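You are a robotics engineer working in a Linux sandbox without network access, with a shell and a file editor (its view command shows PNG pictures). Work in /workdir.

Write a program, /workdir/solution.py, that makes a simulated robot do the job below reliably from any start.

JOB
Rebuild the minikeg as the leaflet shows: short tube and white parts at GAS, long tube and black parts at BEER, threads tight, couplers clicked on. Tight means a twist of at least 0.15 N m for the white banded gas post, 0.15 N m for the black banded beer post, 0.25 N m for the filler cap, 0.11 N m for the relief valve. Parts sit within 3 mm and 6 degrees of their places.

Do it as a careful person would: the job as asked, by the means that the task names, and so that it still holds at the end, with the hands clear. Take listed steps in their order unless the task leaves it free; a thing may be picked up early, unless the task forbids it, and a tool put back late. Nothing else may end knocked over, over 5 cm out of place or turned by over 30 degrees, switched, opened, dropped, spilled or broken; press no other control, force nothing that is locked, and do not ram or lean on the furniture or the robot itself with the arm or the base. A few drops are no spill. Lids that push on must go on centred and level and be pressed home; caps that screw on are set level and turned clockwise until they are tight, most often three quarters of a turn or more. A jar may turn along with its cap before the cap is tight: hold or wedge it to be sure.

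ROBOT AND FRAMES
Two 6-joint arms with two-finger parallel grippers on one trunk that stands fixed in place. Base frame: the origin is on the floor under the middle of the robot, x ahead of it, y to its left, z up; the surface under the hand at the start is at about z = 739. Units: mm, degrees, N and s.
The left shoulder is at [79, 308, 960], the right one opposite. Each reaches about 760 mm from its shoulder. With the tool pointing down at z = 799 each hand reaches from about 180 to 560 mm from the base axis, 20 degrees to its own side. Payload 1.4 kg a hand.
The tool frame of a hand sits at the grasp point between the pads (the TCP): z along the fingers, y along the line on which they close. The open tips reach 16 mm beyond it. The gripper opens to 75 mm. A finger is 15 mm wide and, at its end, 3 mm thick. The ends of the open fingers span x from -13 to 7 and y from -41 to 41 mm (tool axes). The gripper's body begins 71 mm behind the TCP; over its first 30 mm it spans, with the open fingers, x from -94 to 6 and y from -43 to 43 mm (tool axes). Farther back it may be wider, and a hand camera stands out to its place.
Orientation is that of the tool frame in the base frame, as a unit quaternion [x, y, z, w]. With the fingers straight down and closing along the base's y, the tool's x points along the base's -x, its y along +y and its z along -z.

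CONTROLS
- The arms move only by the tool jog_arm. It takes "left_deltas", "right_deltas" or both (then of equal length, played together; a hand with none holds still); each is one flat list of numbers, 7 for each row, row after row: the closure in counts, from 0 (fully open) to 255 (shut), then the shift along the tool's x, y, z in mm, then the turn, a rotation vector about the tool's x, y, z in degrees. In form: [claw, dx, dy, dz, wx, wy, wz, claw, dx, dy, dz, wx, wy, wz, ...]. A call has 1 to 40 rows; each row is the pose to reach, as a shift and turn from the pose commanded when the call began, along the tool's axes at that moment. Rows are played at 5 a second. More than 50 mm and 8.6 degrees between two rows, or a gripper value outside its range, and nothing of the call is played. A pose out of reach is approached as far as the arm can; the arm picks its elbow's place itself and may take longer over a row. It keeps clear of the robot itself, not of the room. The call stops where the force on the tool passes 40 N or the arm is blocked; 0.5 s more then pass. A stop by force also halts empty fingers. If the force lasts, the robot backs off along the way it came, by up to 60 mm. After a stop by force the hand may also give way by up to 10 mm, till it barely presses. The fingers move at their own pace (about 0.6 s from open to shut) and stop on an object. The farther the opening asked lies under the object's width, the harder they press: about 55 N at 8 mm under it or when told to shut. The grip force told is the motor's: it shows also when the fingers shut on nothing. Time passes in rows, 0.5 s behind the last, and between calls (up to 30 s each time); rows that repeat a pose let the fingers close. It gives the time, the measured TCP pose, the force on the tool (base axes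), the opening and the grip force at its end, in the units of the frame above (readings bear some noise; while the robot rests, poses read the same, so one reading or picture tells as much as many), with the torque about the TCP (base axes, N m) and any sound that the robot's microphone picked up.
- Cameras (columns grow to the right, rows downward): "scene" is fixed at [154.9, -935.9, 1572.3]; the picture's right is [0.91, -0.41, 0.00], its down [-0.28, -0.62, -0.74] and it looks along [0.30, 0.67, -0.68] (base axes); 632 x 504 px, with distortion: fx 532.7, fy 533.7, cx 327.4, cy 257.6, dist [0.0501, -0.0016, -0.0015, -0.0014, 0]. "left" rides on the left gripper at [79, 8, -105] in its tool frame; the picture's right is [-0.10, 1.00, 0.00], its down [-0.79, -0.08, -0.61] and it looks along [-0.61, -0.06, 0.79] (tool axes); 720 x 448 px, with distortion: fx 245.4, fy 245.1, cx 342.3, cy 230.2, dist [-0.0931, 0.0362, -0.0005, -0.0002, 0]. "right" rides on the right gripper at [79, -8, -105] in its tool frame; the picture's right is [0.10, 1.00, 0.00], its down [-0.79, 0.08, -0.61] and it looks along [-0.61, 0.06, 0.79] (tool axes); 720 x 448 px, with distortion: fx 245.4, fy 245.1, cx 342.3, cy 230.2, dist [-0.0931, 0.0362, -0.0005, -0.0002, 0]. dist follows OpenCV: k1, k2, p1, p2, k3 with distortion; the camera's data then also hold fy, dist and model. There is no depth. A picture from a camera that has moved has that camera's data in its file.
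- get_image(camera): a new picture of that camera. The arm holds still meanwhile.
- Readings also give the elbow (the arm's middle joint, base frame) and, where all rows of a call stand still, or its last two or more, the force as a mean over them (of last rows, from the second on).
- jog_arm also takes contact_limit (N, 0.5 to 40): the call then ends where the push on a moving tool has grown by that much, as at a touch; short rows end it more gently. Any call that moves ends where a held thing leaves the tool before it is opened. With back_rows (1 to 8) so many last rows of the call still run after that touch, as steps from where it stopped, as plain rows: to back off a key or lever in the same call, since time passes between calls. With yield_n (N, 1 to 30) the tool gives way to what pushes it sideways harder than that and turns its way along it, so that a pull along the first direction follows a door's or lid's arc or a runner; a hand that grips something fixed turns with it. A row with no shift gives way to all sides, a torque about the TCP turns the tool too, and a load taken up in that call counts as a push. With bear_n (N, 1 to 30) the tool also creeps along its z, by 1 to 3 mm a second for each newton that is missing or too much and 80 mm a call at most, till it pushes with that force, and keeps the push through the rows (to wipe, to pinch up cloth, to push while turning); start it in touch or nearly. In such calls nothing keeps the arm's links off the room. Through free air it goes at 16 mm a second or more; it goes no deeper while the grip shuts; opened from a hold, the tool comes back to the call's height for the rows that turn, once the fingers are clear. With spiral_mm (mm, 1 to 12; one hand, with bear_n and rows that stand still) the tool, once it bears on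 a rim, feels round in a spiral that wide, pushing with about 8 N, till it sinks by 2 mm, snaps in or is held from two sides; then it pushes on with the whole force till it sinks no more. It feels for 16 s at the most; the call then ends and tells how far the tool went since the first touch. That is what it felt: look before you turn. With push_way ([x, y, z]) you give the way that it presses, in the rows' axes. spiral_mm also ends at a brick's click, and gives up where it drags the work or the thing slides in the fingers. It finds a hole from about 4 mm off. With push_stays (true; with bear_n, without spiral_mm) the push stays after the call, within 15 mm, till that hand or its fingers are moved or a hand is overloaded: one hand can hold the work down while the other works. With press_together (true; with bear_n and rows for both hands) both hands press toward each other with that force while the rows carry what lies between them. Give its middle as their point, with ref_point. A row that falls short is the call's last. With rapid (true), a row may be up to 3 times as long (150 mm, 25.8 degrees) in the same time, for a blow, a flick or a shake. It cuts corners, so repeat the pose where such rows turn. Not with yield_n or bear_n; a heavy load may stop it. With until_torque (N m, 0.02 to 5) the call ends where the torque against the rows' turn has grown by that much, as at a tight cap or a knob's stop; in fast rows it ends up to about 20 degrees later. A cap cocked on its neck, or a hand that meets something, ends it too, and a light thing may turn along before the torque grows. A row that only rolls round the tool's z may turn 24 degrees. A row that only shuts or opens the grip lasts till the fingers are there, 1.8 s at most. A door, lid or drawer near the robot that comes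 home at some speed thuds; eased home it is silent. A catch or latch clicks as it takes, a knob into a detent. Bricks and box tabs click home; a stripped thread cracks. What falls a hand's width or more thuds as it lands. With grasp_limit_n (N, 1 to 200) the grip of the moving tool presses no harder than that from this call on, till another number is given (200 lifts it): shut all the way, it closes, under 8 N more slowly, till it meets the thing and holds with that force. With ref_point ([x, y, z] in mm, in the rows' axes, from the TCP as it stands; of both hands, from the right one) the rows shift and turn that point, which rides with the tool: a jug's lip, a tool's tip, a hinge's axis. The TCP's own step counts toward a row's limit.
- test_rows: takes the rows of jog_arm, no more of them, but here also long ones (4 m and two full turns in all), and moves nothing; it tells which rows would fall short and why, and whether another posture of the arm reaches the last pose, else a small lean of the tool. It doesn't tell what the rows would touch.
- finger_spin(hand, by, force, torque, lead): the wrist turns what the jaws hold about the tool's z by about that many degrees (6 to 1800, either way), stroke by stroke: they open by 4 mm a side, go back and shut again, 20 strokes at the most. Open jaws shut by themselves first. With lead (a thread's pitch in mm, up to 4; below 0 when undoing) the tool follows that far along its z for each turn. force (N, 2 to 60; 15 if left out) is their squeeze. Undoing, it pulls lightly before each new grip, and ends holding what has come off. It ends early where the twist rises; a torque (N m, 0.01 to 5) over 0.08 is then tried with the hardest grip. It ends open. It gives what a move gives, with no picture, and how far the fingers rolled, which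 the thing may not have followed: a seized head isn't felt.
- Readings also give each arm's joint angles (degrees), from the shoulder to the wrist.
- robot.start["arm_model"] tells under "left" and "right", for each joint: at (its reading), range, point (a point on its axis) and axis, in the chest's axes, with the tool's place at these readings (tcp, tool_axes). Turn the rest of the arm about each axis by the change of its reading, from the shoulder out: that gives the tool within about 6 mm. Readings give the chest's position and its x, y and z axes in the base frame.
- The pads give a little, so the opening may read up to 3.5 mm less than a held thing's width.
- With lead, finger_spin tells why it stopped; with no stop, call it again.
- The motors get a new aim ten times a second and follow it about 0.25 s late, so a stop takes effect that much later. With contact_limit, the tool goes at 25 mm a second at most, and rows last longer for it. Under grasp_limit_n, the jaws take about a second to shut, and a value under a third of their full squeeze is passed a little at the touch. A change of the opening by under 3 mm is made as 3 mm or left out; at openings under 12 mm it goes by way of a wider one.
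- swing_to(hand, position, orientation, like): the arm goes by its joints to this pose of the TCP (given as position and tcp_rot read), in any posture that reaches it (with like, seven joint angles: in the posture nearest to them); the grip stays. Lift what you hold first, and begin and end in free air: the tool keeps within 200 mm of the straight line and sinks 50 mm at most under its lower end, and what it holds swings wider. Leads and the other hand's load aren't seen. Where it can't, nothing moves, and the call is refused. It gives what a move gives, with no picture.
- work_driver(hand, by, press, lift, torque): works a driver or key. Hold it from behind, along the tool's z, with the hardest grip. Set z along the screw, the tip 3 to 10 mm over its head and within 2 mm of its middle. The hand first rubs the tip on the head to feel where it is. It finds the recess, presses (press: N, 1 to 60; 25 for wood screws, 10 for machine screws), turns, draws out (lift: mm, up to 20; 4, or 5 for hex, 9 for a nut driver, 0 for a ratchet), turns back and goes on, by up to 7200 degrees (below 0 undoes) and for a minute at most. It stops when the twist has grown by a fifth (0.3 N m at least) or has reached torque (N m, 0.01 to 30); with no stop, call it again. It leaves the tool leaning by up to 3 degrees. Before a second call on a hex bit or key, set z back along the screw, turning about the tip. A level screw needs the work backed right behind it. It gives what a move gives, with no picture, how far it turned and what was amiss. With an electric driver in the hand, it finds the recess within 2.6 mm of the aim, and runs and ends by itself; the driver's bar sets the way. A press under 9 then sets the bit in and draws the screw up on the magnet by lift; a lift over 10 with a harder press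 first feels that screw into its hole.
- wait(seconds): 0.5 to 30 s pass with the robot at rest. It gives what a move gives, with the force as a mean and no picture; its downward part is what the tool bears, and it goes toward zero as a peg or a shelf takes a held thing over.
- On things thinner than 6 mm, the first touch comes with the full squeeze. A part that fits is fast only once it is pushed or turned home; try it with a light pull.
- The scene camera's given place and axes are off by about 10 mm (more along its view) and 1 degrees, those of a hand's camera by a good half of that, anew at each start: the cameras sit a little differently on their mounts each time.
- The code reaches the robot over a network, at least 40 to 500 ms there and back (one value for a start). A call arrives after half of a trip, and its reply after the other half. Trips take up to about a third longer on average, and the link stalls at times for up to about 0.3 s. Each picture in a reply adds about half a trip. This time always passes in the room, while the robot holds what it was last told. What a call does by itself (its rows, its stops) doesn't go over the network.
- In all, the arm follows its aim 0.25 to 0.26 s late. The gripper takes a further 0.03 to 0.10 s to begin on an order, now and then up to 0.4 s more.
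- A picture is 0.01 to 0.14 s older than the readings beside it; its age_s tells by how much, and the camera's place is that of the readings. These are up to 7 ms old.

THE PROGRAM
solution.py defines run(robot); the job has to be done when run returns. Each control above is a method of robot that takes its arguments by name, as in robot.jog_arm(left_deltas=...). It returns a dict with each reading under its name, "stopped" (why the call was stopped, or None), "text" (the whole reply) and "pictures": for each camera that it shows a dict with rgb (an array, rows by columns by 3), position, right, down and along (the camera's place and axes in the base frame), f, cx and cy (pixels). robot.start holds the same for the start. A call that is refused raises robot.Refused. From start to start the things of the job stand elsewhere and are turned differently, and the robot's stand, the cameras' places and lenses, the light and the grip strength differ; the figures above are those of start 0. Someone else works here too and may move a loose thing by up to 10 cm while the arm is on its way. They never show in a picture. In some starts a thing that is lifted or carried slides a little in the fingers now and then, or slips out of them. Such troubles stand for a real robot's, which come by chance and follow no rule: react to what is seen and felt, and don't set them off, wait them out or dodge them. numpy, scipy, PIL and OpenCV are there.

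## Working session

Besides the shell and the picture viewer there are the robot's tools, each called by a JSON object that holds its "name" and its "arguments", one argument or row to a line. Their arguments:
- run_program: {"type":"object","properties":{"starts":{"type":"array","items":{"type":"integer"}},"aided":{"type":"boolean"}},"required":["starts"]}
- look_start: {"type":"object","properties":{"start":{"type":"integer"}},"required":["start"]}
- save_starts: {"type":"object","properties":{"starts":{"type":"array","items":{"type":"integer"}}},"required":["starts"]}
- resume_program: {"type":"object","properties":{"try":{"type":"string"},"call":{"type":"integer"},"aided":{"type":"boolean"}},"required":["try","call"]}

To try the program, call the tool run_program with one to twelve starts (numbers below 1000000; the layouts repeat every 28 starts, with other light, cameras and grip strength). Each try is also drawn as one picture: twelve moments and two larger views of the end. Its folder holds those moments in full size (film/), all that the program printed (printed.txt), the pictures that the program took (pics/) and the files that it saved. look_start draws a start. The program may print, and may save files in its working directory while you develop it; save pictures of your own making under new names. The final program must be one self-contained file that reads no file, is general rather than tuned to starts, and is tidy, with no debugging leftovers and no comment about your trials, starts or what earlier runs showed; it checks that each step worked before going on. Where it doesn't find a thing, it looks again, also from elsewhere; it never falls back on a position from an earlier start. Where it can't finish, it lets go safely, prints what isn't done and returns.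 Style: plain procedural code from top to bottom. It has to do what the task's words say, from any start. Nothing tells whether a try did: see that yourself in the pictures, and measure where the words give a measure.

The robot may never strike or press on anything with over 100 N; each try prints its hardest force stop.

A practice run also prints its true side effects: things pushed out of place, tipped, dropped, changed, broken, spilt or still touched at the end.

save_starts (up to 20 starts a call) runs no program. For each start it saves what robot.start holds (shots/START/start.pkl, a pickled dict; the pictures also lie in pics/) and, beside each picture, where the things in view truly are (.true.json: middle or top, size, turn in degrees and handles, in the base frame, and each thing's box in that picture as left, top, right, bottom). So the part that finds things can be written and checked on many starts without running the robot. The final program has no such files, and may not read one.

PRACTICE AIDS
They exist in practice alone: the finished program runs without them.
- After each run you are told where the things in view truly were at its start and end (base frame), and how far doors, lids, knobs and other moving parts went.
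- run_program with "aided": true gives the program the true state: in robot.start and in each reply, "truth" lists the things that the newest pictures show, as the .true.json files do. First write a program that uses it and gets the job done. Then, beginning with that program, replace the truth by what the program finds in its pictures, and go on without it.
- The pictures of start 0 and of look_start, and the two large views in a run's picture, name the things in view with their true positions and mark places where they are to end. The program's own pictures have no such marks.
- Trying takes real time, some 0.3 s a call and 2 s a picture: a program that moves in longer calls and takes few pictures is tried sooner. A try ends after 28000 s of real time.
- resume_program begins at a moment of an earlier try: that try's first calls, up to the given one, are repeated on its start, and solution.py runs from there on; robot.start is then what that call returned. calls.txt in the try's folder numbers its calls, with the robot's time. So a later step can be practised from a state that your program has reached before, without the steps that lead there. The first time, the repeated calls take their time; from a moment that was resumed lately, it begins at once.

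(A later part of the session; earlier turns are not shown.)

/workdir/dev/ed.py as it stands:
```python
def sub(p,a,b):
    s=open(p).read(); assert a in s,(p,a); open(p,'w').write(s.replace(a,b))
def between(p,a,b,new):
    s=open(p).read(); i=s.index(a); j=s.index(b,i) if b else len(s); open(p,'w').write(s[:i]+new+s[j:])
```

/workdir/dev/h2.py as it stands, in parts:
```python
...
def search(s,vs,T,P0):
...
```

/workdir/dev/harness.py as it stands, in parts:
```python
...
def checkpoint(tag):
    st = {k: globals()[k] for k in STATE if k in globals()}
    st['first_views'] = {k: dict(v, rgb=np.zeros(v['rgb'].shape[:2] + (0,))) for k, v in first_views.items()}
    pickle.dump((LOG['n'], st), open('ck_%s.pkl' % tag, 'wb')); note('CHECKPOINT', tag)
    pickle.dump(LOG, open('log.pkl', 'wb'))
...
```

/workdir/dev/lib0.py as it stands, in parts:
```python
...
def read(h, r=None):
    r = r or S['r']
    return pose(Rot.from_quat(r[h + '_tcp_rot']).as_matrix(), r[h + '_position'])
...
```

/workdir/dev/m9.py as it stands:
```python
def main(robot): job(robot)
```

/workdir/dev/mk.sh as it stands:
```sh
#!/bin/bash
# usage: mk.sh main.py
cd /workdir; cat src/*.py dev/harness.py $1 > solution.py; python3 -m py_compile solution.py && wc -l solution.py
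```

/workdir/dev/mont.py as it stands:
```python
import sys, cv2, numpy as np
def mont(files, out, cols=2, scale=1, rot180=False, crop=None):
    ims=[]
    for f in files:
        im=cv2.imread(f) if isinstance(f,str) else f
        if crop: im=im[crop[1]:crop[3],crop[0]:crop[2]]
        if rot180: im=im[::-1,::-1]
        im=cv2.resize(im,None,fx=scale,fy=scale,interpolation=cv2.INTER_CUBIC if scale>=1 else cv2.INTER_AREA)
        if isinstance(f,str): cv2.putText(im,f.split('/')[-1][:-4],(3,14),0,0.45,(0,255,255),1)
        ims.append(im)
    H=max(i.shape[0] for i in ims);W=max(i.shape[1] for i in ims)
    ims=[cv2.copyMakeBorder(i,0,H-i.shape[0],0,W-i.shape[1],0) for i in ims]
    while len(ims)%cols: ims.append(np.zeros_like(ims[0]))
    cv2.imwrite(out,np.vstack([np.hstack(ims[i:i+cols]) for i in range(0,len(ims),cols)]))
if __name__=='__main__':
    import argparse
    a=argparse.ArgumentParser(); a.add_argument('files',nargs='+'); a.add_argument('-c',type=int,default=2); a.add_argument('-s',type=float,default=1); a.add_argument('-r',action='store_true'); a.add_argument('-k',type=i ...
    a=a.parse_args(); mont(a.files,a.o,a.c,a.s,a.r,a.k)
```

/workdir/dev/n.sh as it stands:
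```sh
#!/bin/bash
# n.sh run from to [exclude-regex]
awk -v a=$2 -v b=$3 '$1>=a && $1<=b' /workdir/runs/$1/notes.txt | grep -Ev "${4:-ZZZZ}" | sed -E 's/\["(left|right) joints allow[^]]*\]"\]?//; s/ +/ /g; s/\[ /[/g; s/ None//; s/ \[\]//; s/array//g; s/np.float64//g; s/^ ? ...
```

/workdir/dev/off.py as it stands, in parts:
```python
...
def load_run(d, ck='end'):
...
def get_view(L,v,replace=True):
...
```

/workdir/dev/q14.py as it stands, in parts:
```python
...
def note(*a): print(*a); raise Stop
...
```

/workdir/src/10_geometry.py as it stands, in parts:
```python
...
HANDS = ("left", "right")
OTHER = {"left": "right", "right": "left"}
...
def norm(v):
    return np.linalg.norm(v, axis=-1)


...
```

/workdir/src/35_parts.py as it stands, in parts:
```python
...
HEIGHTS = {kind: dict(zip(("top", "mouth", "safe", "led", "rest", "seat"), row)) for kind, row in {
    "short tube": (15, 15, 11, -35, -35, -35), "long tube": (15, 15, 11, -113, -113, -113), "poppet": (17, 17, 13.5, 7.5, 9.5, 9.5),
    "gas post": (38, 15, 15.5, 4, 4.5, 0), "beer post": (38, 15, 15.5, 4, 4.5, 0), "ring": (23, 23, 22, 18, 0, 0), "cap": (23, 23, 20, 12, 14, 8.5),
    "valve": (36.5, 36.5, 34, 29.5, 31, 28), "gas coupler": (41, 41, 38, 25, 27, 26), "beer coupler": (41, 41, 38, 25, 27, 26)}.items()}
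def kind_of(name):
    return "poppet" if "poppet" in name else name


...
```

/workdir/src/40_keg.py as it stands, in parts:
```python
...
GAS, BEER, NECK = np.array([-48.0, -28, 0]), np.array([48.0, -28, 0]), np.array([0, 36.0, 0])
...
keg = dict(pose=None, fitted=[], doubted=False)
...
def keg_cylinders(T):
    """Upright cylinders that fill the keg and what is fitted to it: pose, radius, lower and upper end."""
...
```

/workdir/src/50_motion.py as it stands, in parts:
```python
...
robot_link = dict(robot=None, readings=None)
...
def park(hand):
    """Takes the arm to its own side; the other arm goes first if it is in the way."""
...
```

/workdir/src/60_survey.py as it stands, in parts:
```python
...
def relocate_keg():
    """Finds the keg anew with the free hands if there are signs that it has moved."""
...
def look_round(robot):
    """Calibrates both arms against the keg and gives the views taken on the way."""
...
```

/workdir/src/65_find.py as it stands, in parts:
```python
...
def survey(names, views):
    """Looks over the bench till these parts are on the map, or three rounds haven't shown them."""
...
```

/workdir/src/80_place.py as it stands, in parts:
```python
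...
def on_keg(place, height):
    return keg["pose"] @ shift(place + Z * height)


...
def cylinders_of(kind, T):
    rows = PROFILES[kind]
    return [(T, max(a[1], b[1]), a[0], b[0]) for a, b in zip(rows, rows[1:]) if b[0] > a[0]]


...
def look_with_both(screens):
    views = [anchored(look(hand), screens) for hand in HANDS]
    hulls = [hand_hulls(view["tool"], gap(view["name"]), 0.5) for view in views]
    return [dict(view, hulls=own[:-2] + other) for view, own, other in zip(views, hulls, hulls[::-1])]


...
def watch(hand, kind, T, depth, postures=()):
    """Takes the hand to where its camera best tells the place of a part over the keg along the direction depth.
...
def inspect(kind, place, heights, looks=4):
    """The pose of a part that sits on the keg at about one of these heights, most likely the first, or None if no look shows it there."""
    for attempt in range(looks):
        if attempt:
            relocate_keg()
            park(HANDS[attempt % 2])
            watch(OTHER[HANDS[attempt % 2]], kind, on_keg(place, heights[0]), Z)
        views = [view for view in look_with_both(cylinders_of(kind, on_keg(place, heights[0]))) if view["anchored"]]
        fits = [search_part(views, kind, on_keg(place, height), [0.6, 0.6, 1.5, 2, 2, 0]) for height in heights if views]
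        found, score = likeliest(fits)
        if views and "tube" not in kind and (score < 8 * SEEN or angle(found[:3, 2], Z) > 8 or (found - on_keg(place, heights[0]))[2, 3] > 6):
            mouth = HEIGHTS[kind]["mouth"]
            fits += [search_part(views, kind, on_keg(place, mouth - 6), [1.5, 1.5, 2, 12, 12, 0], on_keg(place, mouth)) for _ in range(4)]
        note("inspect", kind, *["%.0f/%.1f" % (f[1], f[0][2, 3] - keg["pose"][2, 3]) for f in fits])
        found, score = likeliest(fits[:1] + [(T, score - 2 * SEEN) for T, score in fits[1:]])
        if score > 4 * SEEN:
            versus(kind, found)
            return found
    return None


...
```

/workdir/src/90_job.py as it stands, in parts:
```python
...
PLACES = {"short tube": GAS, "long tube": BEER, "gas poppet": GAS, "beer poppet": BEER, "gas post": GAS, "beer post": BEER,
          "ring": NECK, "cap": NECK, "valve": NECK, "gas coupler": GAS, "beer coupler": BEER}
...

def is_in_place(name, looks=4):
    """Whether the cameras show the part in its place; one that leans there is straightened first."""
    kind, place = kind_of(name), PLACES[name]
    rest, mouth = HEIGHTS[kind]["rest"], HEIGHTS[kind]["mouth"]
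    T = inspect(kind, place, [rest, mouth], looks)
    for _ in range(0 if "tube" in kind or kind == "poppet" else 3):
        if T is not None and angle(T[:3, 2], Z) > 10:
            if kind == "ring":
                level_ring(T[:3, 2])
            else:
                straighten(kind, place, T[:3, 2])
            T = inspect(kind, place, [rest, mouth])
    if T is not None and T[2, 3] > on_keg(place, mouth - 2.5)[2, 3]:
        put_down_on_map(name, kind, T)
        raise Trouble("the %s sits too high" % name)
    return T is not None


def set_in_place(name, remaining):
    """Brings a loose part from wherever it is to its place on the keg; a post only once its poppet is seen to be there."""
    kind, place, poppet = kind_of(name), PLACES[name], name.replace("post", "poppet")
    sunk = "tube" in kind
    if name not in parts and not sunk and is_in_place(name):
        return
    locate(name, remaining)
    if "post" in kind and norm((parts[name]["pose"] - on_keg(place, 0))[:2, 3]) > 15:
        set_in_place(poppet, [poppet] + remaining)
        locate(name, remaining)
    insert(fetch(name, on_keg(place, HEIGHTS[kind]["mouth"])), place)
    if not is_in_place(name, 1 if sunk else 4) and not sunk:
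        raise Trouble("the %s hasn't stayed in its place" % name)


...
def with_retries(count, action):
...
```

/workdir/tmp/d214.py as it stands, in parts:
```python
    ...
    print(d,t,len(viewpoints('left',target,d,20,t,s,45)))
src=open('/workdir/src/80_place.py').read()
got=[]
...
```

View /workdir/tmp/a.png

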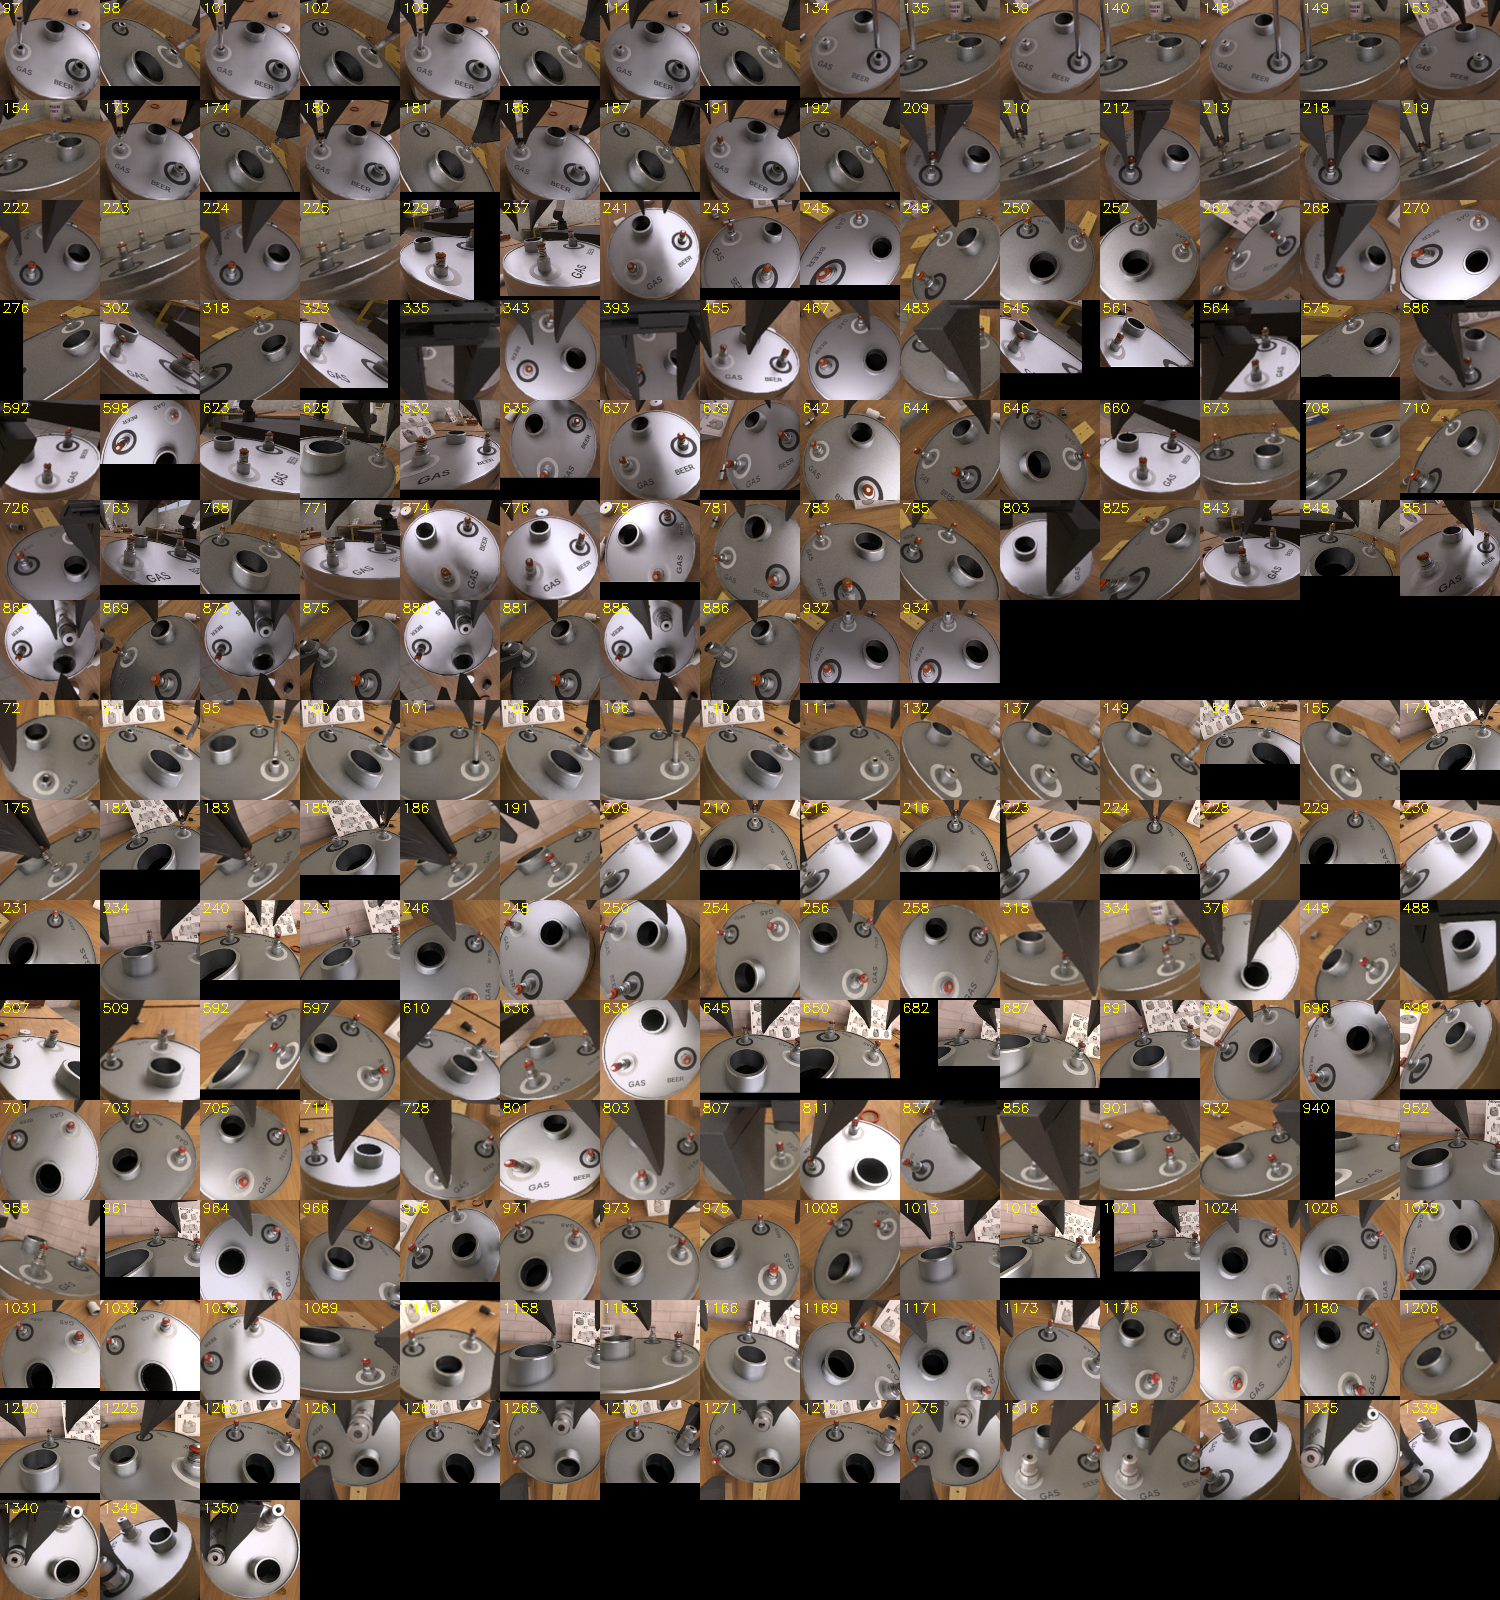

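```bash
cd /workdir; cat > dev/m11.py <<'EOF'
def probe(tag):
    for place in (GAS,BEER):
        for attempt in range(4):
            park(HANDS[attempt % 2])
            watch(OTHER[HANDS[attempt % 2]], 'poppet', on_keg(place, 9.5), Z)
            note('PROBE',tag,place)
            inspect('poppet',place,[9.5,17],1)
def main(robot):
    remaining=list(PLACES)
    views = look_round(robot)
    with_retries(3, lambda attempt: survey(remaining, views)); views.clear()
    for name in list(PLACES)[:4]:
        with_retries(9, lambda attempt: set_in_place(name, remaining))
        keg["fitted"].append((kind_of(name), PLACES[name], HEIGHTS[kind_of(name)]["seat"]))
        remaining.pop(0); checkpoint(name)
    note('RECHECK'); inspect('poppet',GAS,[9.5,17],1)
    probe('with')
EOF
dev/mk.sh dev/m11.py; grep -n -A12 "^def keg_cylinders" src/40_keg.py;  grep -n -A14 "^def visible" src/30_edges.py; grep -n -A12 "^def behind_cyl" src/30_edges.py
```

```text
2582 solution.py
16:def keg_cylinders(T):
17-    """Upright cylinders that fill the keg and what is fitted to it: pose, radius, lower and upper end."""
18-    cylinders = []
19-    for place, radius, top in ((GAS, 8.6, STUB_HEIGHT), (BEER, 8.6, STUB_HEIGHT), (NECK, 22.0, NECK_HEIGHT)):
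20-        steps = [(r, height + z) for kind, height in fitted_at(place) for z, r, _ in PROFILES[kind]]
21-        reached = 0
22-        for radius, top in sorted(steps + [(radius, top - 2.5)], reverse=True):
23-            if top > reached + 3:
24-                cylinders.append((T @ shift(place), radius, 0, top))
25-                reached = top
26-    return cylinders + [(T, KEG_RADIUS, -LID_HEIGHT, -1)]
27-
28-
54:def visible(view, points):
55-    """Which points the view shows, given the hands and the round bodies that stand in the way."""
56-    eye = view["camera"][:3, 3]
57-    seen = in_frame(view, pixels(view, points))
58-    for T, planes, margin in view["hulls"]:
59-        back = inverse(T)
60-        seen &= ~behind_hull(apply(back, points), apply(back, eye), planes, margin)
61-    for T, radius, low, high in view["cylinders"]:
62-        back = inverse(T)
63-        seen &= ~behind_cylinder(apply(back, points), apply(back, eye), radius, low, high)
64-    return seen
65-
66-
67-def circle(radius, centre=(0, 0, 0), contrast=0, spacing=2.5):
68-    """Outline rows: point, tangent, contrast (1: darker inside, -1: lighter inside, 0: either)."""
35:def behind_cylinder(points, eye, radius, low, high):
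36-    """Which points an upright cylinder round the origin hides from the eye."""
37-    way = eye - points
38-    rise = np.where(np.abs(way[:, 2]) < 1e-6, 1e-6, way[:, 2])
39-    a, b = (low - points[:, 2]) / rise, (high - points[:, 2]) / rise
40-    first, last = np.maximum(np.minimum(a, b), 0), np.minimum(np.maximum(a, b), 1)
41-    nearest = -(points[:, :2] * way[:, :2]).sum(1) / ((way[:, :2] ** 2).sum(1) + 1e-9)
42-    nearest = np.clip(nearest, first, last)
43-    return (last > first) & (norm(points[:, :2] + nearest[:, None] * way[:, :2]) < radius)
44-
45-
46-def behind_hull(points, eye, planes, margin):
47-    """Which points a convex body, grown by the margin, hides from the eye."""
```

{"name": "run_program", "arguments": {
  "starts": [302,305],
  "aided": true
}}

```text
start 302: the program ran to its end; ended at 461 s after 220 calls; force stops 0; side effects: none; picture: runs/067_start302/film.png
truly, at the start (base frame, mm): minikeg middle [400.0, 15.0, 820.0], turned -158.0 degrees; short gas tube middle [357.0, 199.0, 770.0], turned 51.0 degrees; long beer tube middle [520.0, 335.0, 815.0], turned -86.0 degrees; poppet valve middle [448.0, 341.0, 757.0], turned -56.0 degrees; sealing ring middle [623.0, -376.0, 748.0], turned -74.0 degrees; white banded gas post middle [659.0, 112.0, 756.0], turned -161.0 degrees; gas coupler middle [490.0, -137.0, 757.0], turned -152.0 degrees; black banded beer post middle [612.0, 65.0, 756.0], turned -80.0 degrees; beer coupler middle [449.0, -310.0, 757.0], turned -126.0 degrees; filler cap middle [391.0, -225.0, 758.0], turned -155.0 degrees; relief valve middle [568.0, 407.0, 754.0], turned -99.0 degrees; parts block middle [415.0, 259.0, 753.0], turned -84.0 degrees; tube rack middle [522.0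, 303.0, 762.0], turned -86.0 degrees
truly, at the end (base frame, mm): minikeg middle [400.0, 15.0, 820.0], turned -158.0 degrees; short gas tube middle [434.0, 59.0, 864.0], turned 27.0 degrees; poppet valve middle [434.0, 59.0, 896.0], turned -20.0 degrees; long beer tube middle [345.0, 23.0, 825.0], turned -133.0 degrees; poppet valve middle [346.0, 23.0, 896.0], turned 148.0 degrees; sealing ring middle [623.0, -376.0, 748.0], turned -74.0 degrees; white banded gas post middle [659.0, 112.0, 756.0], turned -161.0 degrees; gas coupler middle [490.0, -137.0, 757.0], turned -152.0 degrees; black banded beer post middle [612.0, 65.0, 756.0], turned -80.0 degrees; beer coupler middle [449.0, -310.0, 757.0], turned -126.0 degrees; filler cap middle [391.0, -225.0, 758.0], turned -155.0 degrees; parts block middle [415.0, 259.0, 753.0], turned -84.0 degrees; tube rack middle [522.0, 304.0, 762.0], turned -86.0 degrees
cpu 195 real 506 calls 220 MB 341

start 305: the program ran to its end; ended at 438 s after 236 calls; force stops 0; side effects: none; picture: runs/067_start305/film.png
truly, at the start (base frame, mm): minikeg middle [411.0, -130.0, 812.0], turned 46.0 degrees; short gas tube middle [517.0, 28.0, 762.0], turned 130.0 degrees; poppet valve middle [354.0, 33.0, 749.0], turned -44.0 degrees; long beer tube middle [529.0, 188.0, 807.0], turned -90.0 degrees; poppet valve middle [605.0, -10.0, 749.0], turned 151.0 degrees; sealing ring middle [510.0, -412.0, 740.0], turned 180.0 degrees; white banded gas post middle [228.0, 45.0, 749.0], turned -96.0 degrees; gas coupler middle [472.0, -337.0, 750.0], turned -26.0 degrees; black banded beer post middle [263.0, 248.0, 749.0], turned -82.0 degrees; beer coupler middle [538.0, -560.0, 750.0], turned 177.0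 degrees; filler cap middle [416.0, -460.0, 750.0], turned 103.0 degrees; relief valve middle [249.0, -29.0, 746.0], turned -132.0 degrees; parts block middle [400.0, 131.0, 745.0], turned -90.0 degrees; tube rack middle [530.0, 156.0, 754.0], turned -90.0 degrees
truly, at the end (base frame, mm): minikeg middle [411.0, -130.0, 812.0], turned 46.0 degrees; short gas tube middle [399.0, -185.0, 856.0], turned 142.0 degrees; poppet valve middle [465.0, -114.0, 888.0], turned -64.0 degrees; long beer tube middle [465.0, -115.0, 817.0], turned -129.0 degrees; poppet valve middle [400.0, -185.0, 888.0], turned 107.0 degrees; sealing ring middle [510.0, -412.0, 740.0], turned 180.0 degrees; white banded gas post middle [228.0, 45.0, 749.0], turned -96.0 degrees; gas coupler middle [472.0, -337.0, 750.0], turned -26.0 degrees; beer coupler middle [538.0, -560.0, 750.0], turned 177.0 degrees; filler cap middle [416.0, -460.0, 750.0], turned 103.0 degrees; relief valve middle [249.0, -29.0, 746.0], turned -132.0 degrees; parts block middle [400.0, 131.0, 745.0], turned -90.0 degrees; tube rack middle [530.0, 156.0, 754.0], turned -90.0 degrees
cpu 175 real 476 calls 236 MB 340
```

```bash
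cd /workdir; for r in 067_start302 067_start305; do echo $r; dev/n.sh $r 180 400 "held fit|TRUTH|lower|pick|grasp|PLAN|park" | grep -A200 -m1 "inspect" | grep -B2 -A1 "inspect" | grep -v "^--\|PROBE" | sed -E 's/(anchor [a-z]+ [0-9.]+ [0-9]+).*/\1/' | tr '\n' ';' | sed 's/anchor //g; s/inspect poppet/\n   /g'; echo; done
```

```text
067_start302
186 
    64/9.3 63/9.3;186 versus poppet end [47.78 -27.79 9.25] tilt 1/0 err [0.72 -0.01 0.75];187 left 0.70 305;188 right 0.84 305;188 
    34/9.2 42/9.3;188 versus poppet end [-48.05 -27.6 9.23] tilt 1/0 err [-0.07 0.28 0.73];191 left 0.65 110;192 right 0.73 209;192 
    2/8.8 1/8.8 0/8.9 2/8.8 -2/8.8 1/8.7;195 left 0.60 166;196 right 0.00 0;196 
    7/8.4 -17/18.3 22/9.4 18/9.3 16/9.2 18/9.3;199 left 0.52 123;200 right 0.73 231;200 
    8/9.1 6/8.9 18/9.4 1/9.1 3/9.1 -1/8.9;203 left 0.76 150;204 right 0.00 0;204 
    4/8.5 0/9.1 24/9.4 21/9.4 18/9.3 15/9.3;207 left 0.77 110;208 right 0.78 264;208 
    8/9.7 15/9.6 5/9.9 5/10.0 4/10.0 5/10.0;211 left 0.80 190;212 right 0.00 0;212 
    6/9.3 -19/18.0 16/9.5 10/9.3 5/9.3 16/9.4;215 left 0.76 124;216 right 0.78 281;216 
    10/9.5 8/9.5 4/9.5 5/9.5 6/9.7 6/9.5;219 left 0.76 227;220 right 0.00 0;220 
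    10/9.5 10/9.5 7/9.7 -5/10.2 5/9.7 7/9.5;220 CHECKPOINT end;
067_start305
202 
    91/9.3 91/9.2;202 versus poppet end [48.28 -27.53 9.32] tilt 0/0 err [-0.75 0.16 0.82];203 left 0.73 254;204 right 0.83 202;204 
    12/9.4 12/9.6 15/10.0 14/10.1 14/9.9 14/10.1;207 left 0.00 0;208 right 0.61 197;208 
    26/9.8 27/9.9 25/9.7 26/9.9 25/9.7 26/9.8;208 versus poppet end [-47.89 -27.97 9.85] tilt 1/0 err [-0.73 2.22 1.35];211 left 0.72 194;212 right 0.61 17;212 
    24/9.2 23/9.2 13/9.1 25/9.3 10/9.0 14/9.0;212 versus poppet end [-47.91 -28.2 9.22] tilt 0/0 err [-0.6 2.05 0.72];215 left 0.00 0;216 right 0.73 192;216 
    9/9.3 12/9.2 11/9.2 9/9.3 9/9.5 5/9.1;219 left 0.79 261;220 right 0.76 21;220 
    6/9.1 21/9.5 20/9.6 3/9.2 7/9.3 23/9.6;223 left 0.00 0;224 right 0.69 249;224 
    -1/8.8 12/8.8 27/9.3 19/9.2 14/9.2 36/9.6;224 versus poppet end [47.49 -28.24 9.55] tilt 5/0 err [-0.86 0.31 1.01];227 left 0.65 261;228 right 0.65 19;228 
    1/9.0 5/9.3 18/9.4 11/9.1 3/8.8 21/9.0;231 left 0.00 0;232 right 0.68 176;232 
    10/8.4 11/8.5 42/9.5 24/9.2 50/9.8 43/9.5;232 versus poppet end [47.87 -28.24 9.81] tilt 5/0 err [-0.89 0.65 1.26];235 left 0.69 281;236 right 0.60 17;236 
    4/9.0 6/9.0 28/9.4 36/9.7 33/9.5 31/9.5;236 versus poppet end [47.45 -28.22 9.67] tilt 6/0 err [-0.51 0.44 1.09];
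```

```bash
cd /workdir; cat > tmp/e.py <<'EOF'
exec(open('/workdir/dev/ed.py').read())
sub('src/80_place.py','''    for attempt in range(looks):
        if attempt:
            relocate_keg()
''','''    mouth = HEIGHTS[kind]["mouth"]
    for attempt in range(looks):
        if attempt:
            relocate_keg()
''')
sub('src/80_place.py','''        views = [view for view in look_with_both(cylinders_of(kind, on_keg(place, heights[0]))) if view["anchored"]]
''','''        expected = on_keg(place, heights[0])
        others = [(T, radius, low, high) for T, radius, low, high in keg_cylinders(keg["pose"]) if high <= mouth or norm((T - expected)[:2, 3]) > 5]
        views = [dict(view, cylinders=others) for view in look_with_both(cylinders_of(kind, expected)) if view["anchored"]]
''')
sub('src/80_place.py','''(found - on_keg(place, heights[0]))[2, 3] > 6):
            mouth = HEIGHTS[kind]["mouth"]
''','''(found - expected)[2, 3] > 6):
''')
EOF
python3 tmp/e.py; cat > tmp/q.py <<'EOF'
exec(open('/workdir/dev/off.py').read())
out=[]
def note(*a):
    if a[0]=='inspect': out.append(max([float(a[2].split('/')[0])]+[float(x.split('/')[0])-10 for x in a[3:]]) if len(a)>2 else None)
def versus(*a): pass
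for run,pos in (('067_start302',range(188,221,4)),('067_start305',range(204,237,4))):
    L=load_run(run); ns=[v['n'] for v in L['views']]
    def go(n,place):
        global look
        def look(h):
            v=get_view(L,n-(h=='left'),False); v['cylinders']=keg_cylinders(keg['pose']); return v
        robot_link['readings']=[c['r'] for c in L['calls'] if c['n']<=n and 'left_gripper_width' in c['r']][-1]
        get_view(L,n,False); inspect('poppet',place,[9.5,17],1)
    out.clear()
    for k,n in enumerate(pos): go(n,GAS if k<5 else BEER)
    print(run,'present',out); out.clear()
    for n in sorted({f['n'] for f in L['fits'] if 'tube' in f['kind'] and f['n']-1 in ns}):
        for p in (GAS,BEER): go(n,p)
    print(run,'absent',out)
EOF
python3 tmp/q.py
```

```text
067_start302 present [106.0, 42.0, 36.0, 52.0, 36.0, 18.0, 23.0, 23.0, 19.0]
067_start302 absent [-3.0, -4.0, -9.0, 3.0, -12.0, 1.0, -16.0, 5.0, -10.0, -3.0, -9.0, -11.0, -15.0, -10.0, -16.0, -18.0]
067_start305 present [16.0, 43.0, 46.0, 37.0, 31.0, 40.0, 33.0, 48.0, 40.0]
067_start305 absent [-13.0, -19.0, -20.0, -18.0, -17.0, -20.0, -31.0, -20.0, -10.0, -10.0, -9.0, -22.0, 3.0, -11.0, -15.0, -25.0]
```

```bash
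cd /workdir; cat > tmp/q.py <<'EOF'
exec(open('/workdir/dev/off.py').read())
out=[]
def note(*a):
    if a[0]=='inspect': out.append(max([int(a[2].split('/')[0])]+[int(x.split('/')[0])-10 for x in a[3:]]) if len(a)>2 else -99)
def versus(*a): pass
for run in sorted(glob.glob('/workdir/runs/065_*')+glob.glob('/workdir/runs/057_*')):
    L=load_run(run); ns=[v['n'] for v in L['views']]
    def go(n,place):
        global look
        def look(h):
            v=get_view(L,n-(h=='left'),False); v['cylinders']=keg_cylinders(keg['pose']); return v
        robot_link['readings']=[c['r'] for c in L['calls'] if c['n']<=n and 'left_gripper_width' in c['r']][-1]
        get_view(L,n,False); inspect('poppet',place,[9.5,17],1)
    out.clear()
    for n in sorted({f['n'] for f in L['fits'] if 'tube' in f['kind'] and f['n']-1 in ns and f['spread'][5]==0}):
        for p in (GAS,BEER):
            try: go(n,p)
            except Exception as e: pass
    print(run[-3:],'absent',out,end='; ')
EOF
python3 tmp/q.py; echo; grep -h "inspect" runs/065_*/notes.txt runs/057_*/notes.txt runs/055_*/notes.txt | python3 -c "
import sys,re,collections
D=collections.defaultdict(list)
for l in sys.stdin:
    k=re.search('inspect ([a-z ]+)',l).group(1).strip(); s=[int(x) for x in re.findall(r'(-?\d+)/',l)]
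    if s: D[k].append(max(s[:1]+[x-10 for x in s[1:]]))
for k,v in D.items(): print(k,len(v),[x for x in sorted(v) if 0<x<32])
"
```

```text
206 absent [-30, -16, -18, -15]; 225 absent [-19, -5, -1, -8]; 226 absent [-27, -22, -13, -16]; 227 absent [-12, -6, -1, -10]; 228 absent [-26, 2, -18, -2]; 229 absent [-9, 14, -12, -2]; 242 absent [-4, 2, 15, -17]; 248 absent [-4, 9, 6, -7]; 230 absent [-15, -7, -12, -7]; 231 absent [-11, 0, -2, -2]; 232 absent [-18, -16, -12, -34]; 233 absent [-26, 2, -15, -16]; 235 absent [-20, -20, -18, -17]; 236 absent [-11, 1, -11, -19]; 237 absent [13, 3, -9, -18]; 238 absent [-17, -7, -9, -9]; 
short tube 24 [10, 10, 11, 12, 13, 14, 14, 15, 16, 16, 17, 17, 18, 18, 19, 19, 20, 20, 20, 22, 23, 25, 30, 30]
long tube 24 [5, 6, 7, 11, 11, 13, 13, 13, 14, 14, 14, 14, 15, 16, 16, 16, 17, 17, 17, 17, 18, 18, 22, 23]
poppet 78 [5, 6, 8, 14, 18, 18, 21, 22, 23, 25, 26, 28, 30]
gas post 55 [1]
beer post 45 [30]
ring 20 []
cap 40 []
valve 40 []
gas coupler 20 [26, 28]
beer coupler 20 []
```

```bash
cd /workdir; cat > tmp/e.py <<'EOF'
exec(open('/workdir/dev/ed.py').read())
sub('src/90_job.py','def is_in_place(name, looks=4):','def is_in_place(name, looks=7):')
sub('src/90_job.py','is_in_place(name, 1 if sunk else 4)','is_in_place(name, 1 if sunk else 3)')
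EOF
python3 tmp/e.py; dev/mk.sh dev/m9.py
```

```text
2568 solution.py
```

{"name": "run_program", "arguments": {
  "starts": [301,308,309,310,311,312,313,318],
  "aided": true
}}

```text
start 301: the program ran to its end; ended at 1468 s after 858 calls; force stops 0; side effects: none; picture: runs/068_start301/film.png
truly, at the start (base frame, mm): minikeg middle [476.0, -34.0, 807.0], turned 8.0 degrees; short gas tube middle [611.0, 97.0, 757.0], turned -103.0 degrees; poppet valve middle [398.0, 231.0, 744.0], turned -81.0 degrees; long beer tube middle [510.0, 239.0, 802.0], turned -81.0 degrees; poppet valve middle [307.0, 218.0, 744.0], turned -114.0 degrees; sealing ring middle [248.0, -252.0, 735.0], turned -141.0 degrees; white banded gas post middle [315.0, -13.0, 743.0], turned 57.0 degrees; gas coupler middle [469.0, -280.0, 744.0], turned 10.0 degrees; black banded beer post middle [293.0, -141.0, 743.0], turned 17.0 degrees; beer coupler middle [528.0, -210.0, 744.0], turned -63.0 degrees; filler cap middle [312.0, -355.0, 745.0], turned -9.0 degrees; relief valve middle [265.0, 278.0, 741.0], turned -71.0 degrees; parts block middle [432.0, 192.0, 740.0], turned -93.0 degrees; tube rack middle [515.0, 207.0, 749.0], turned -81.0 degrees
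truly, at the end (base frame, mm): minikeg middle [475.0, -34.0, 807.0], turned 7.0 degrees; sealing ring middle [470.0, 1.0, 865.0], turned 99.0 degrees; white banded gas post middle [431.0, -68.0, 882.0], turned -159.0 degrees; gas coupler middle [431.0, -68.0, 915.0], turned -71.0 degrees; black banded beer post middle [527.0, -56.0, 882.0], turned -67.0 degrees; beer coupler middle [527.0, -56.0, 915.0], turned -85.0 degrees; filler cap middle [471.0, 2.0, 883.0], turned 93.0 degrees; relief valve middle [471.0, 2.0, 904.0], turned -10.0 degrees; parts block middle [432.0, 192.0, 740.0], turned -93.0 degrees
The keg is rebuilt.
cpu 265 real 2418 calls 858 MB 367

start 308: the program ran to its end; ended at 3196 s after 1431 calls; force stops 0; side effects: kh beer tube on the floor; picture: runs/068_start308/film.png
truly, at the start (base frame, mm): minikeg middle [308.0, -129.0, 810.0], turned -174.0 degrees; short gas tube middle [618.0, 175.0, 739.0], turned 110.0 degrees; poppet valve middle [291.0, 188.0, 747.0], turned -104.0 degrees; long beer tube middle [542.0, 202.0, 805.0], turned -81.0 degrees; poppet valve middle [626.0, 143.0, 747.0], turned 164.0 degrees; sealing ring middle [599.0, -226.0, 738.0], turned 83.0 degrees; white banded gas post middle [470.0, -13.0, 746.0], turned -159.0 degrees; gas coupler middle [398.0, -272.0, 747.0], turned 159.0 degrees; black banded beer post middle [464.0, 301.0, 746.0], turned -51.0 degrees; beer coupler middle [355.0, -378.0, 747.0], turned -87.0 degrees; filler cap middle [476.0, -119.0, 748.0], turned -103.0 degrees; relief valve middle [618.0, -48.0, 744.0], turned -91.0 degrees; parts block middle [424.0, 135.0, 743.0], turned -93.0 degrees; tube rack middle [548.0, 171.0, 752.0], turned -81.0 degrees
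truly, at the end (base frame, mm): minikeg middle [308.0, -129.0, 810.0], turned -174.0 degrees; poppet valve middle [291.0, 188.0, 747.0], turned -104.0 degrees; poppet valve middle [626.0, 143.0, 747.0], turned 164.0 degrees; sealing ring middle [599.0, -226.0, 738.0], turned 83.0 degrees; gas coupler middle [398.0, -272.0, 747.0], turned 159.0 degrees; black banded beer post middle [464.0, 301.0, 746.0], turned -51.0 degrees; beer coupler middle [355.0, -378.0, 747.0], turned -87.0 degrees; filler cap middle [476.0, -119.0, 748.0], turned -103.0 degrees; relief valve middle [618.0, -48.0, 744.0], turned -91.0 degrees
Setback: the short tube isn't where it was
Setback: the long tube isn't to be seen
Setback: the long tube isn't to be seen
Setback: the long tube isn't to be seen
Setback: the long tube isn't to be seen
Setback: the long tube isn't to be seen
Setback: the long tube isn't to be seen
Setback: the long tube isn't to be seen
Setback: the long tube isn't to be seen
Setback: the long tube isn't to be seen
Giving up: the long tube isn't to be seen
Not done: long tube, gas poppet, beer poppet, gas post, beer post, ring, cap, valve, gas coupler, beer coupler
cpu 1508 real 3810 calls 1431 MB 497

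start 309: the program ran to its end; ended at 1829 s after 852 calls; force stops 0; side effects: none; picture: runs/068_start309/film.png
truly, at the start (base frame, mm): minikeg middle [434.0, -54.0, 812.0], turned 49.0 degrees; short gas tube middle [603.0, 30.0, 762.0], turned 66.0 degrees; poppet valve middle [254.0, 35.0, 742.0], turned -14.0 degrees; long beer tube middle [595.0, 210.0, 807.0], turned -79.0 degrees; poppet valve middle [244.0, 102.0, 750.0], turned 23.0 degrees; sealing ring middle [250.0, 37.0, 740.0], turned 91.0 degrees; white banded gas post middle [272.0, 325.0, 749.0], turned -67.0 degrees; gas coupler middle [428.0, -236.0, 750.0], turned 158.0 degrees; black banded beer post middle [651.0, 319.0, 749.0], turned 64.0 degrees; beer coupler middle [522.0, -268.0, 750.0], turned 70.0 degrees; filler cap middle [328.0, -283.0, 750.0], turned -20.0 degrees; relief valve middle [475.0, 288.0, 747.0], turned 106.0 degrees; parts block middle [427.0, 195.0, 745.0], turned -90.0 degrees; tube rack middle [601.0, 179.0, 754.0], turned -79.0 degrees
truly, at the end (base frame, mm): minikeg middle [433.0, -52.0, 812.0], turned 47.0 degrees; sealing ring middle [406.0, -29.0, 870.0], turned -175.0 degrees; white banded gas post middle [421.0, -107.0, 887.0], turned -145.0 degrees; gas coupler middle [421.0, -107.0, 921.0], turned -87.0 degrees; black banded beer post middle [486.0, -36.0, 887.0], turned 113.0 degrees; beer coupler middle [486.0, -36.0, 921.0], turned -87.0 degrees; filler cap middle [406.0, -28.0, 888.0], turned 115.0 degrees; relief valve middle [406.0, -28.0, 910.0], turned -16.0 degrees; parts block middle [427.0, 195.0, 745.0], turned -90.0 degrees
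Setback: the fingers don't get to the valve
The keg is rebuilt.
cpu 369 real 2729 calls 852 MB 407

start 310: the program ran to its end; ended at 987 s after 475 calls; force stops 0; side effects: none; picture: runs/068_start310/film.png
truly, at the start (base frame, mm): minikeg middle [464.0, -161.0, 819.0], turned 51.0 degrees; short gas tube middle [583.0, 64.0, 769.0], turned 78.0 degrees; poppet valve middle [291.0, 6.0, 756.0], turned -29.0 degrees; long beer tube middle [683.0, 149.0, 814.0], turned -101.0 degrees; poppet valve middle [634.0, -4.0, 756.0], turned -82.0 degrees; sealing ring middle [573.0, -537.0, 747.0], turned -44.0 degrees; white banded gas post middle [367.0, 53.0, 756.0], turned 88.0 degrees; gas coupler middle [441.0, -363.0, 757.0], turned 22.0 degrees; black banded beer post middle [317.0, -142.0, 756.0], turned 84.0 degrees; beer coupler middle [540.0, -404.0, 757.0], turned -67.0 degrees; filler cap middle [627.0, -340.0, 757.0], turned -14.0 degrees; relief valve middle [314.0, 53.0, 753.0], turned 8.0 degrees; parts block middle [487.0, 137.0, 752.0], turned -94.0 degrees
truly, at the end (base frame, mm): minikeg middle [464.0, -161.0, 819.0], turned 51.0 degrees; long beer tube middle [516.0, -143.0, 824.0], turned -127.0 degrees; sealing ring middle [573.0, -537.0, 747.0], turned -44.0 degrees; white banded gas post middle [455.0, -216.0, 894.0], turned -106.0 degrees; gas coupler middle [441.0, -363.0, 757.0], turned 22.0 degrees; black banded beer post middle [485.0, -168.0, 885.0], turned 93.0 degrees; beer coupler middle [540.0, -404.0, 757.0], turned -67.0 degrees; filler cap middle [627.0, -340.0, 757.0], turned -14.0 degrees; relief valve middle [314.0, 53.0, 753.0], turned 8.0 degrees
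Setback: the part doesn't lie as it seemed to
Setback: the fingers miss the beer post
Setback: the fingers miss the beer post
Setback: the fingers miss the beer post
Giving up: the fingers miss the beer post
Not done: beer post, ring, cap, valve, gas coupler, beer coupler
cpu 181 real 1328 calls 475 MB 355

start 311: the program ran to its end; ended at 1535 s after 794 calls; force stops 0; side effects: none; picture: runs/068_start311/film.png
truly, at the start (base frame, mm): minikeg middle [359.0, -60.0, 806.0], turned 154.0 degrees; short gas tube middle [537.0, 289.0, 756.0], turned -104.0 degrees; poppet valve middle [303.0, 336.0, 744.0], turned 35.0 degrees; long beer tube middle [458.0, 343.0, 801.0], turned -97.0 degrees; poppet valve middle [531.0, 254.0, 744.0], turned 120.0 degrees; sealing ring middle [426.0, -247.0, 734.0], turned -101.0 degrees; white banded gas post middle [194.0, 382.0, 743.0], turned -90.0 degrees; gas coupler middle [566.0, -103.0, 744.0], turned 143.0 degrees; black banded beer post middle [292.0, 174.0, 743.0], turned -83.0 degrees; beer coupler middle [579.0, -247.0, 744.0], turned -107.0 degrees; filler cap middle [409.0, -374.0, 744.0], turned 117.0 degrees; relief valve middle [234.0, 245.0, 741.0], turned 179.0 degrees; parts block middle [369.0, 237.0, 739.0], turned -90.0 degrees; tube rack middle [454.0, 312.0, 748.0], turned -97.0 degrees
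truly, at the end (base frame, mm): minikeg middle [359.0, -61.0, 806.0], turned 153.0 degrees; sealing ring middle [342.0, -93.0, 864.0], turned -105.0 degrees; white banded gas post middle [415.0, -58.0, 882.0], turned -61.0 degrees; gas coupler middle [415.0, -58.0, 915.0], turned 70.0 degrees; black banded beer post middle [329.0, -14.0, 882.0], turned 143.0 degrees; beer coupler middle [329.0, -14.0, 915.0], turned 161.0 degrees; filler cap middle [343.0, -93.0, 882.0], turned -129.0 degrees; relief valve middle [343.0, -93.0, 904.0], turned -85.0 degrees; parts block middle [369.0, 237.0, 739.0], turned -90.0 degrees; tube rack middle [454.0, 312.0, 748.0], turned -97.0 degrees
Setback: the valve isn't where it was
The keg is rebuilt.
cpu 388 real 2476 calls 794 MB 423

start 312: the program ran to its end; ended at 1430 s after 731 calls; force stops 0; side effects: none; picture: runs/068_start312/film.png
truly, at the start (base frame, mm): minikeg middle [319.0, 79.0, 806.0], turned -178.0 degrees; short gas tube middle [587.0, 134.0, 756.0], turned 70.0 degrees; poppet valve middle [546.0, 57.0, 744.0], turned -76.0 degrees; long beer tube middle [473.0, 363.0, 801.0], turned -69.0 degrees; poppet valve middle [576.0, 70.0, 744.0], turned 87.0 degrees; sealing ring middle [255.0, -87.0, 734.0], turned 152.0 degrees; white banded gas post middle [447.0, 153.0, 743.0], turned -133.0 degrees; gas coupler middle [435.0, -174.0, 744.0], turned -6.0 degrees; black banded beer post middle [187.0, 10.0, 743.0], turned -20.0 degrees; beer coupler middle [371.0, -296.0, 744.0], turned -163.0 degrees; filler cap middle [348.0, -189.0, 744.0], turned -153.0 degrees; relief valve middle [300.0, -77.0, 740.0], turned -157.0 degrees; parts block middle [366.0, 288.0, 739.0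], turned -89.0 degrees; tube rack middle [484.0, 333.0, 748.0], turned -69.0 degrees
truly, at the end (base frame, mm): minikeg middle [319.0, 80.0, 806.0], turned -178.0 degrees; sealing ring middle [321.0, 43.0, 864.0], turned 130.0 degrees; white banded gas post middle [366.0, 110.0, 881.0], turned 62.0 degrees; gas coupler middle [366.0, 110.0, 915.0], turned 63.0 degrees; black banded beer post middle [270.0, 106.0, 881.0], turned 75.0 degrees; beer coupler middle [270.0, 106.0, 915.0], turned -53.0 degrees; filler cap middle [321.0, 44.0, 882.0], turned -22.0 degrees; relief valve middle [321.0, 44.0, 903.0], turned -153.0 degrees; parts block middle [366.0, 288.0, 739.0], turned -89.0 degrees; tube rack middle [484.0, 333.0, 748.0], turned -69.0 degrees
The keg is rebuilt.
cpu 375 real 2332 calls 731 MB 384

start 313: the program ran to its end; ended at 1466 s after 753 calls; force stops 0; side effects: none; picture: runs/068_start313/film.png
truly, at the start (base frame, mm): minikeg middle [380.0, 2.0, 807.0], turned 90.0 degrees; short gas tube middle [454.0, 134.0, 757.0], turned 111.0 degrees; poppet valve middle [263.0, 358.0, 744.0], turned -27.0 degrees; long beer tube middle [476.0, 338.0, 802.0], turned -81.0 degrees; poppet valve middle [503.0, 182.0, 744.0], turned -93.0 degrees; sealing ring middle [398.0, -270.0, 735.0], turned 54.0 degrees; white banded gas post middle [558.0, 210.0, 743.0], turned -2.0 degrees; gas coupler middle [445.0, -184.0, 744.0], turned -5.0 degrees; black banded beer post middle [294.0, 132.0, 743.0], turned 149.0 degrees; beer coupler middle [593.0, -337.0, 744.0], turned 33.0 degrees; filler cap middle [571.0, -37.0, 745.0], turned -42.0 degrees; relief valve middle [580.0, 38.0, 741.0], turned -159.0 degrees;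 parts block middle [392.0, 265.0, 740.0], turned -85.0 degrees; tube rack middle [482.0, 307.0, 749.0], turned -81.0 degrees
truly, at the end (base frame, mm): minikeg middle [380.0, 2.0, 807.0], turned 90.0 degrees; sealing ring middle [345.0, 2.0, 865.0], turned 18.0 degrees; white banded gas post middle [408.0, -46.0, 882.0], turned -88.0 degrees; gas coupler middle [408.0, -46.0, 915.0], turned -85.0 degrees; black banded beer post middle [408.0, 50.0, 882.0], turned 16.0 degrees; beer coupler middle [408.0, 50.0, 915.0], turned 162.0 degrees; filler cap middle [344.0, 2.0, 883.0], turned -54.0 degrees; relief valve middle [344.0, 2.0, 904.0], turned 112.0 degrees; parts block middle [392.0, 265.0, 740.0], turned -85.0 degrees; tube rack middle [482.0, 307.0, 749.0], turned -81.0 degrees
The keg is rebuilt.
cpu 298 real 2206 calls 753 MB 365

start 318: the program ran to its end; ended at 4806 s after 2203 calls; force stops 0; side effects: kh relief on the floor; picture: runs/068_start318/film.png
truly, at the start (base frame, mm): minikeg middle [414.0, -147.0, 816.0], turned 162.0 degrees; short gas tube middle [563.0, 1.0, 766.0], turned -124.0 degrees; poppet valve middle [393.0, -1.0, 753.0], turned -98.0 degrees; long beer tube middle [445.0, 134.0, 811.0], turned -97.0 degrees; poppet valve middle [159.0, -70.0, 753.0], turned -22.0 degrees; sealing ring middle [184.0, -393.0, 744.0], turned -26.0 degrees; white banded gas post middle [245.0, 54.0, 752.0], turned 0.0 degrees; gas coupler middle [349.0, -378.0, 753.0], turned -20.0 degrees; black banded beer post middle [153.0, -130.0, 752.0], turned 115.0 degrees; beer coupler middle [441.0, -433.0, 753.0], turned -164.0 degrees; filler cap middle [249.0, -196.0, 754.0], turned 117.0 degrees; relief valve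 middle [310.0, 115.0, 750.0], turned -124.0 degrees; parts block middle [355.0, 102.0, 749.0], turned -96.0 degrees; tube rack middle [442.0, 102.0, 758.0], turned -97.0 degrees; leaflet middle [627.0, -483.0, 872.0], turned -96.0 degrees
truly, at the end (base frame, mm): minikeg middle [414.0, -148.0, 816.0], turned 163.0 degrees; sealing ring middle [404.0, -182.0, 874.0], turned -117.0 degrees; white banded gas post middle [468.0, -135.0, 891.0], turned 80.0 degrees; gas coupler middle [349.0, -378.0, 753.0], turned -20.0 degrees; black banded beer post middle [376.0, -107.0, 891.0], turned -123.0 degrees; beer coupler middle [441.0, -433.0, 753.0], turned -164.0 degrees; filler cap middle [403.0, -182.0, 892.0], turned 94.0 degrees; relief valve middle [-251.0, 183.0, 10.0], turned -33.0 degrees
Setback: the fingers missed the gas post
Setback: the gas post can't be brought to its place in this grip
Setback: no way to take the beer post
Setback: the beer post isn't where it was
Setback: the valve hasn't stayed in its place
Setback: the valve isn't to be seen
Setback: the valve isn't to be seen
Setback: the valve isn't to be seen
Setback: no way to take the valve
Setback: the valve isn't to be seen
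Setback: the valve isn't to be seen
Setback: the valve isn't to be seen
Setback: the valve isn't to be seen
Giving up: the valve isn't to be seen
Not done: valve, gas coupler, beer coupler
cpu 1957 real 6002 calls 2203 MB 505
```

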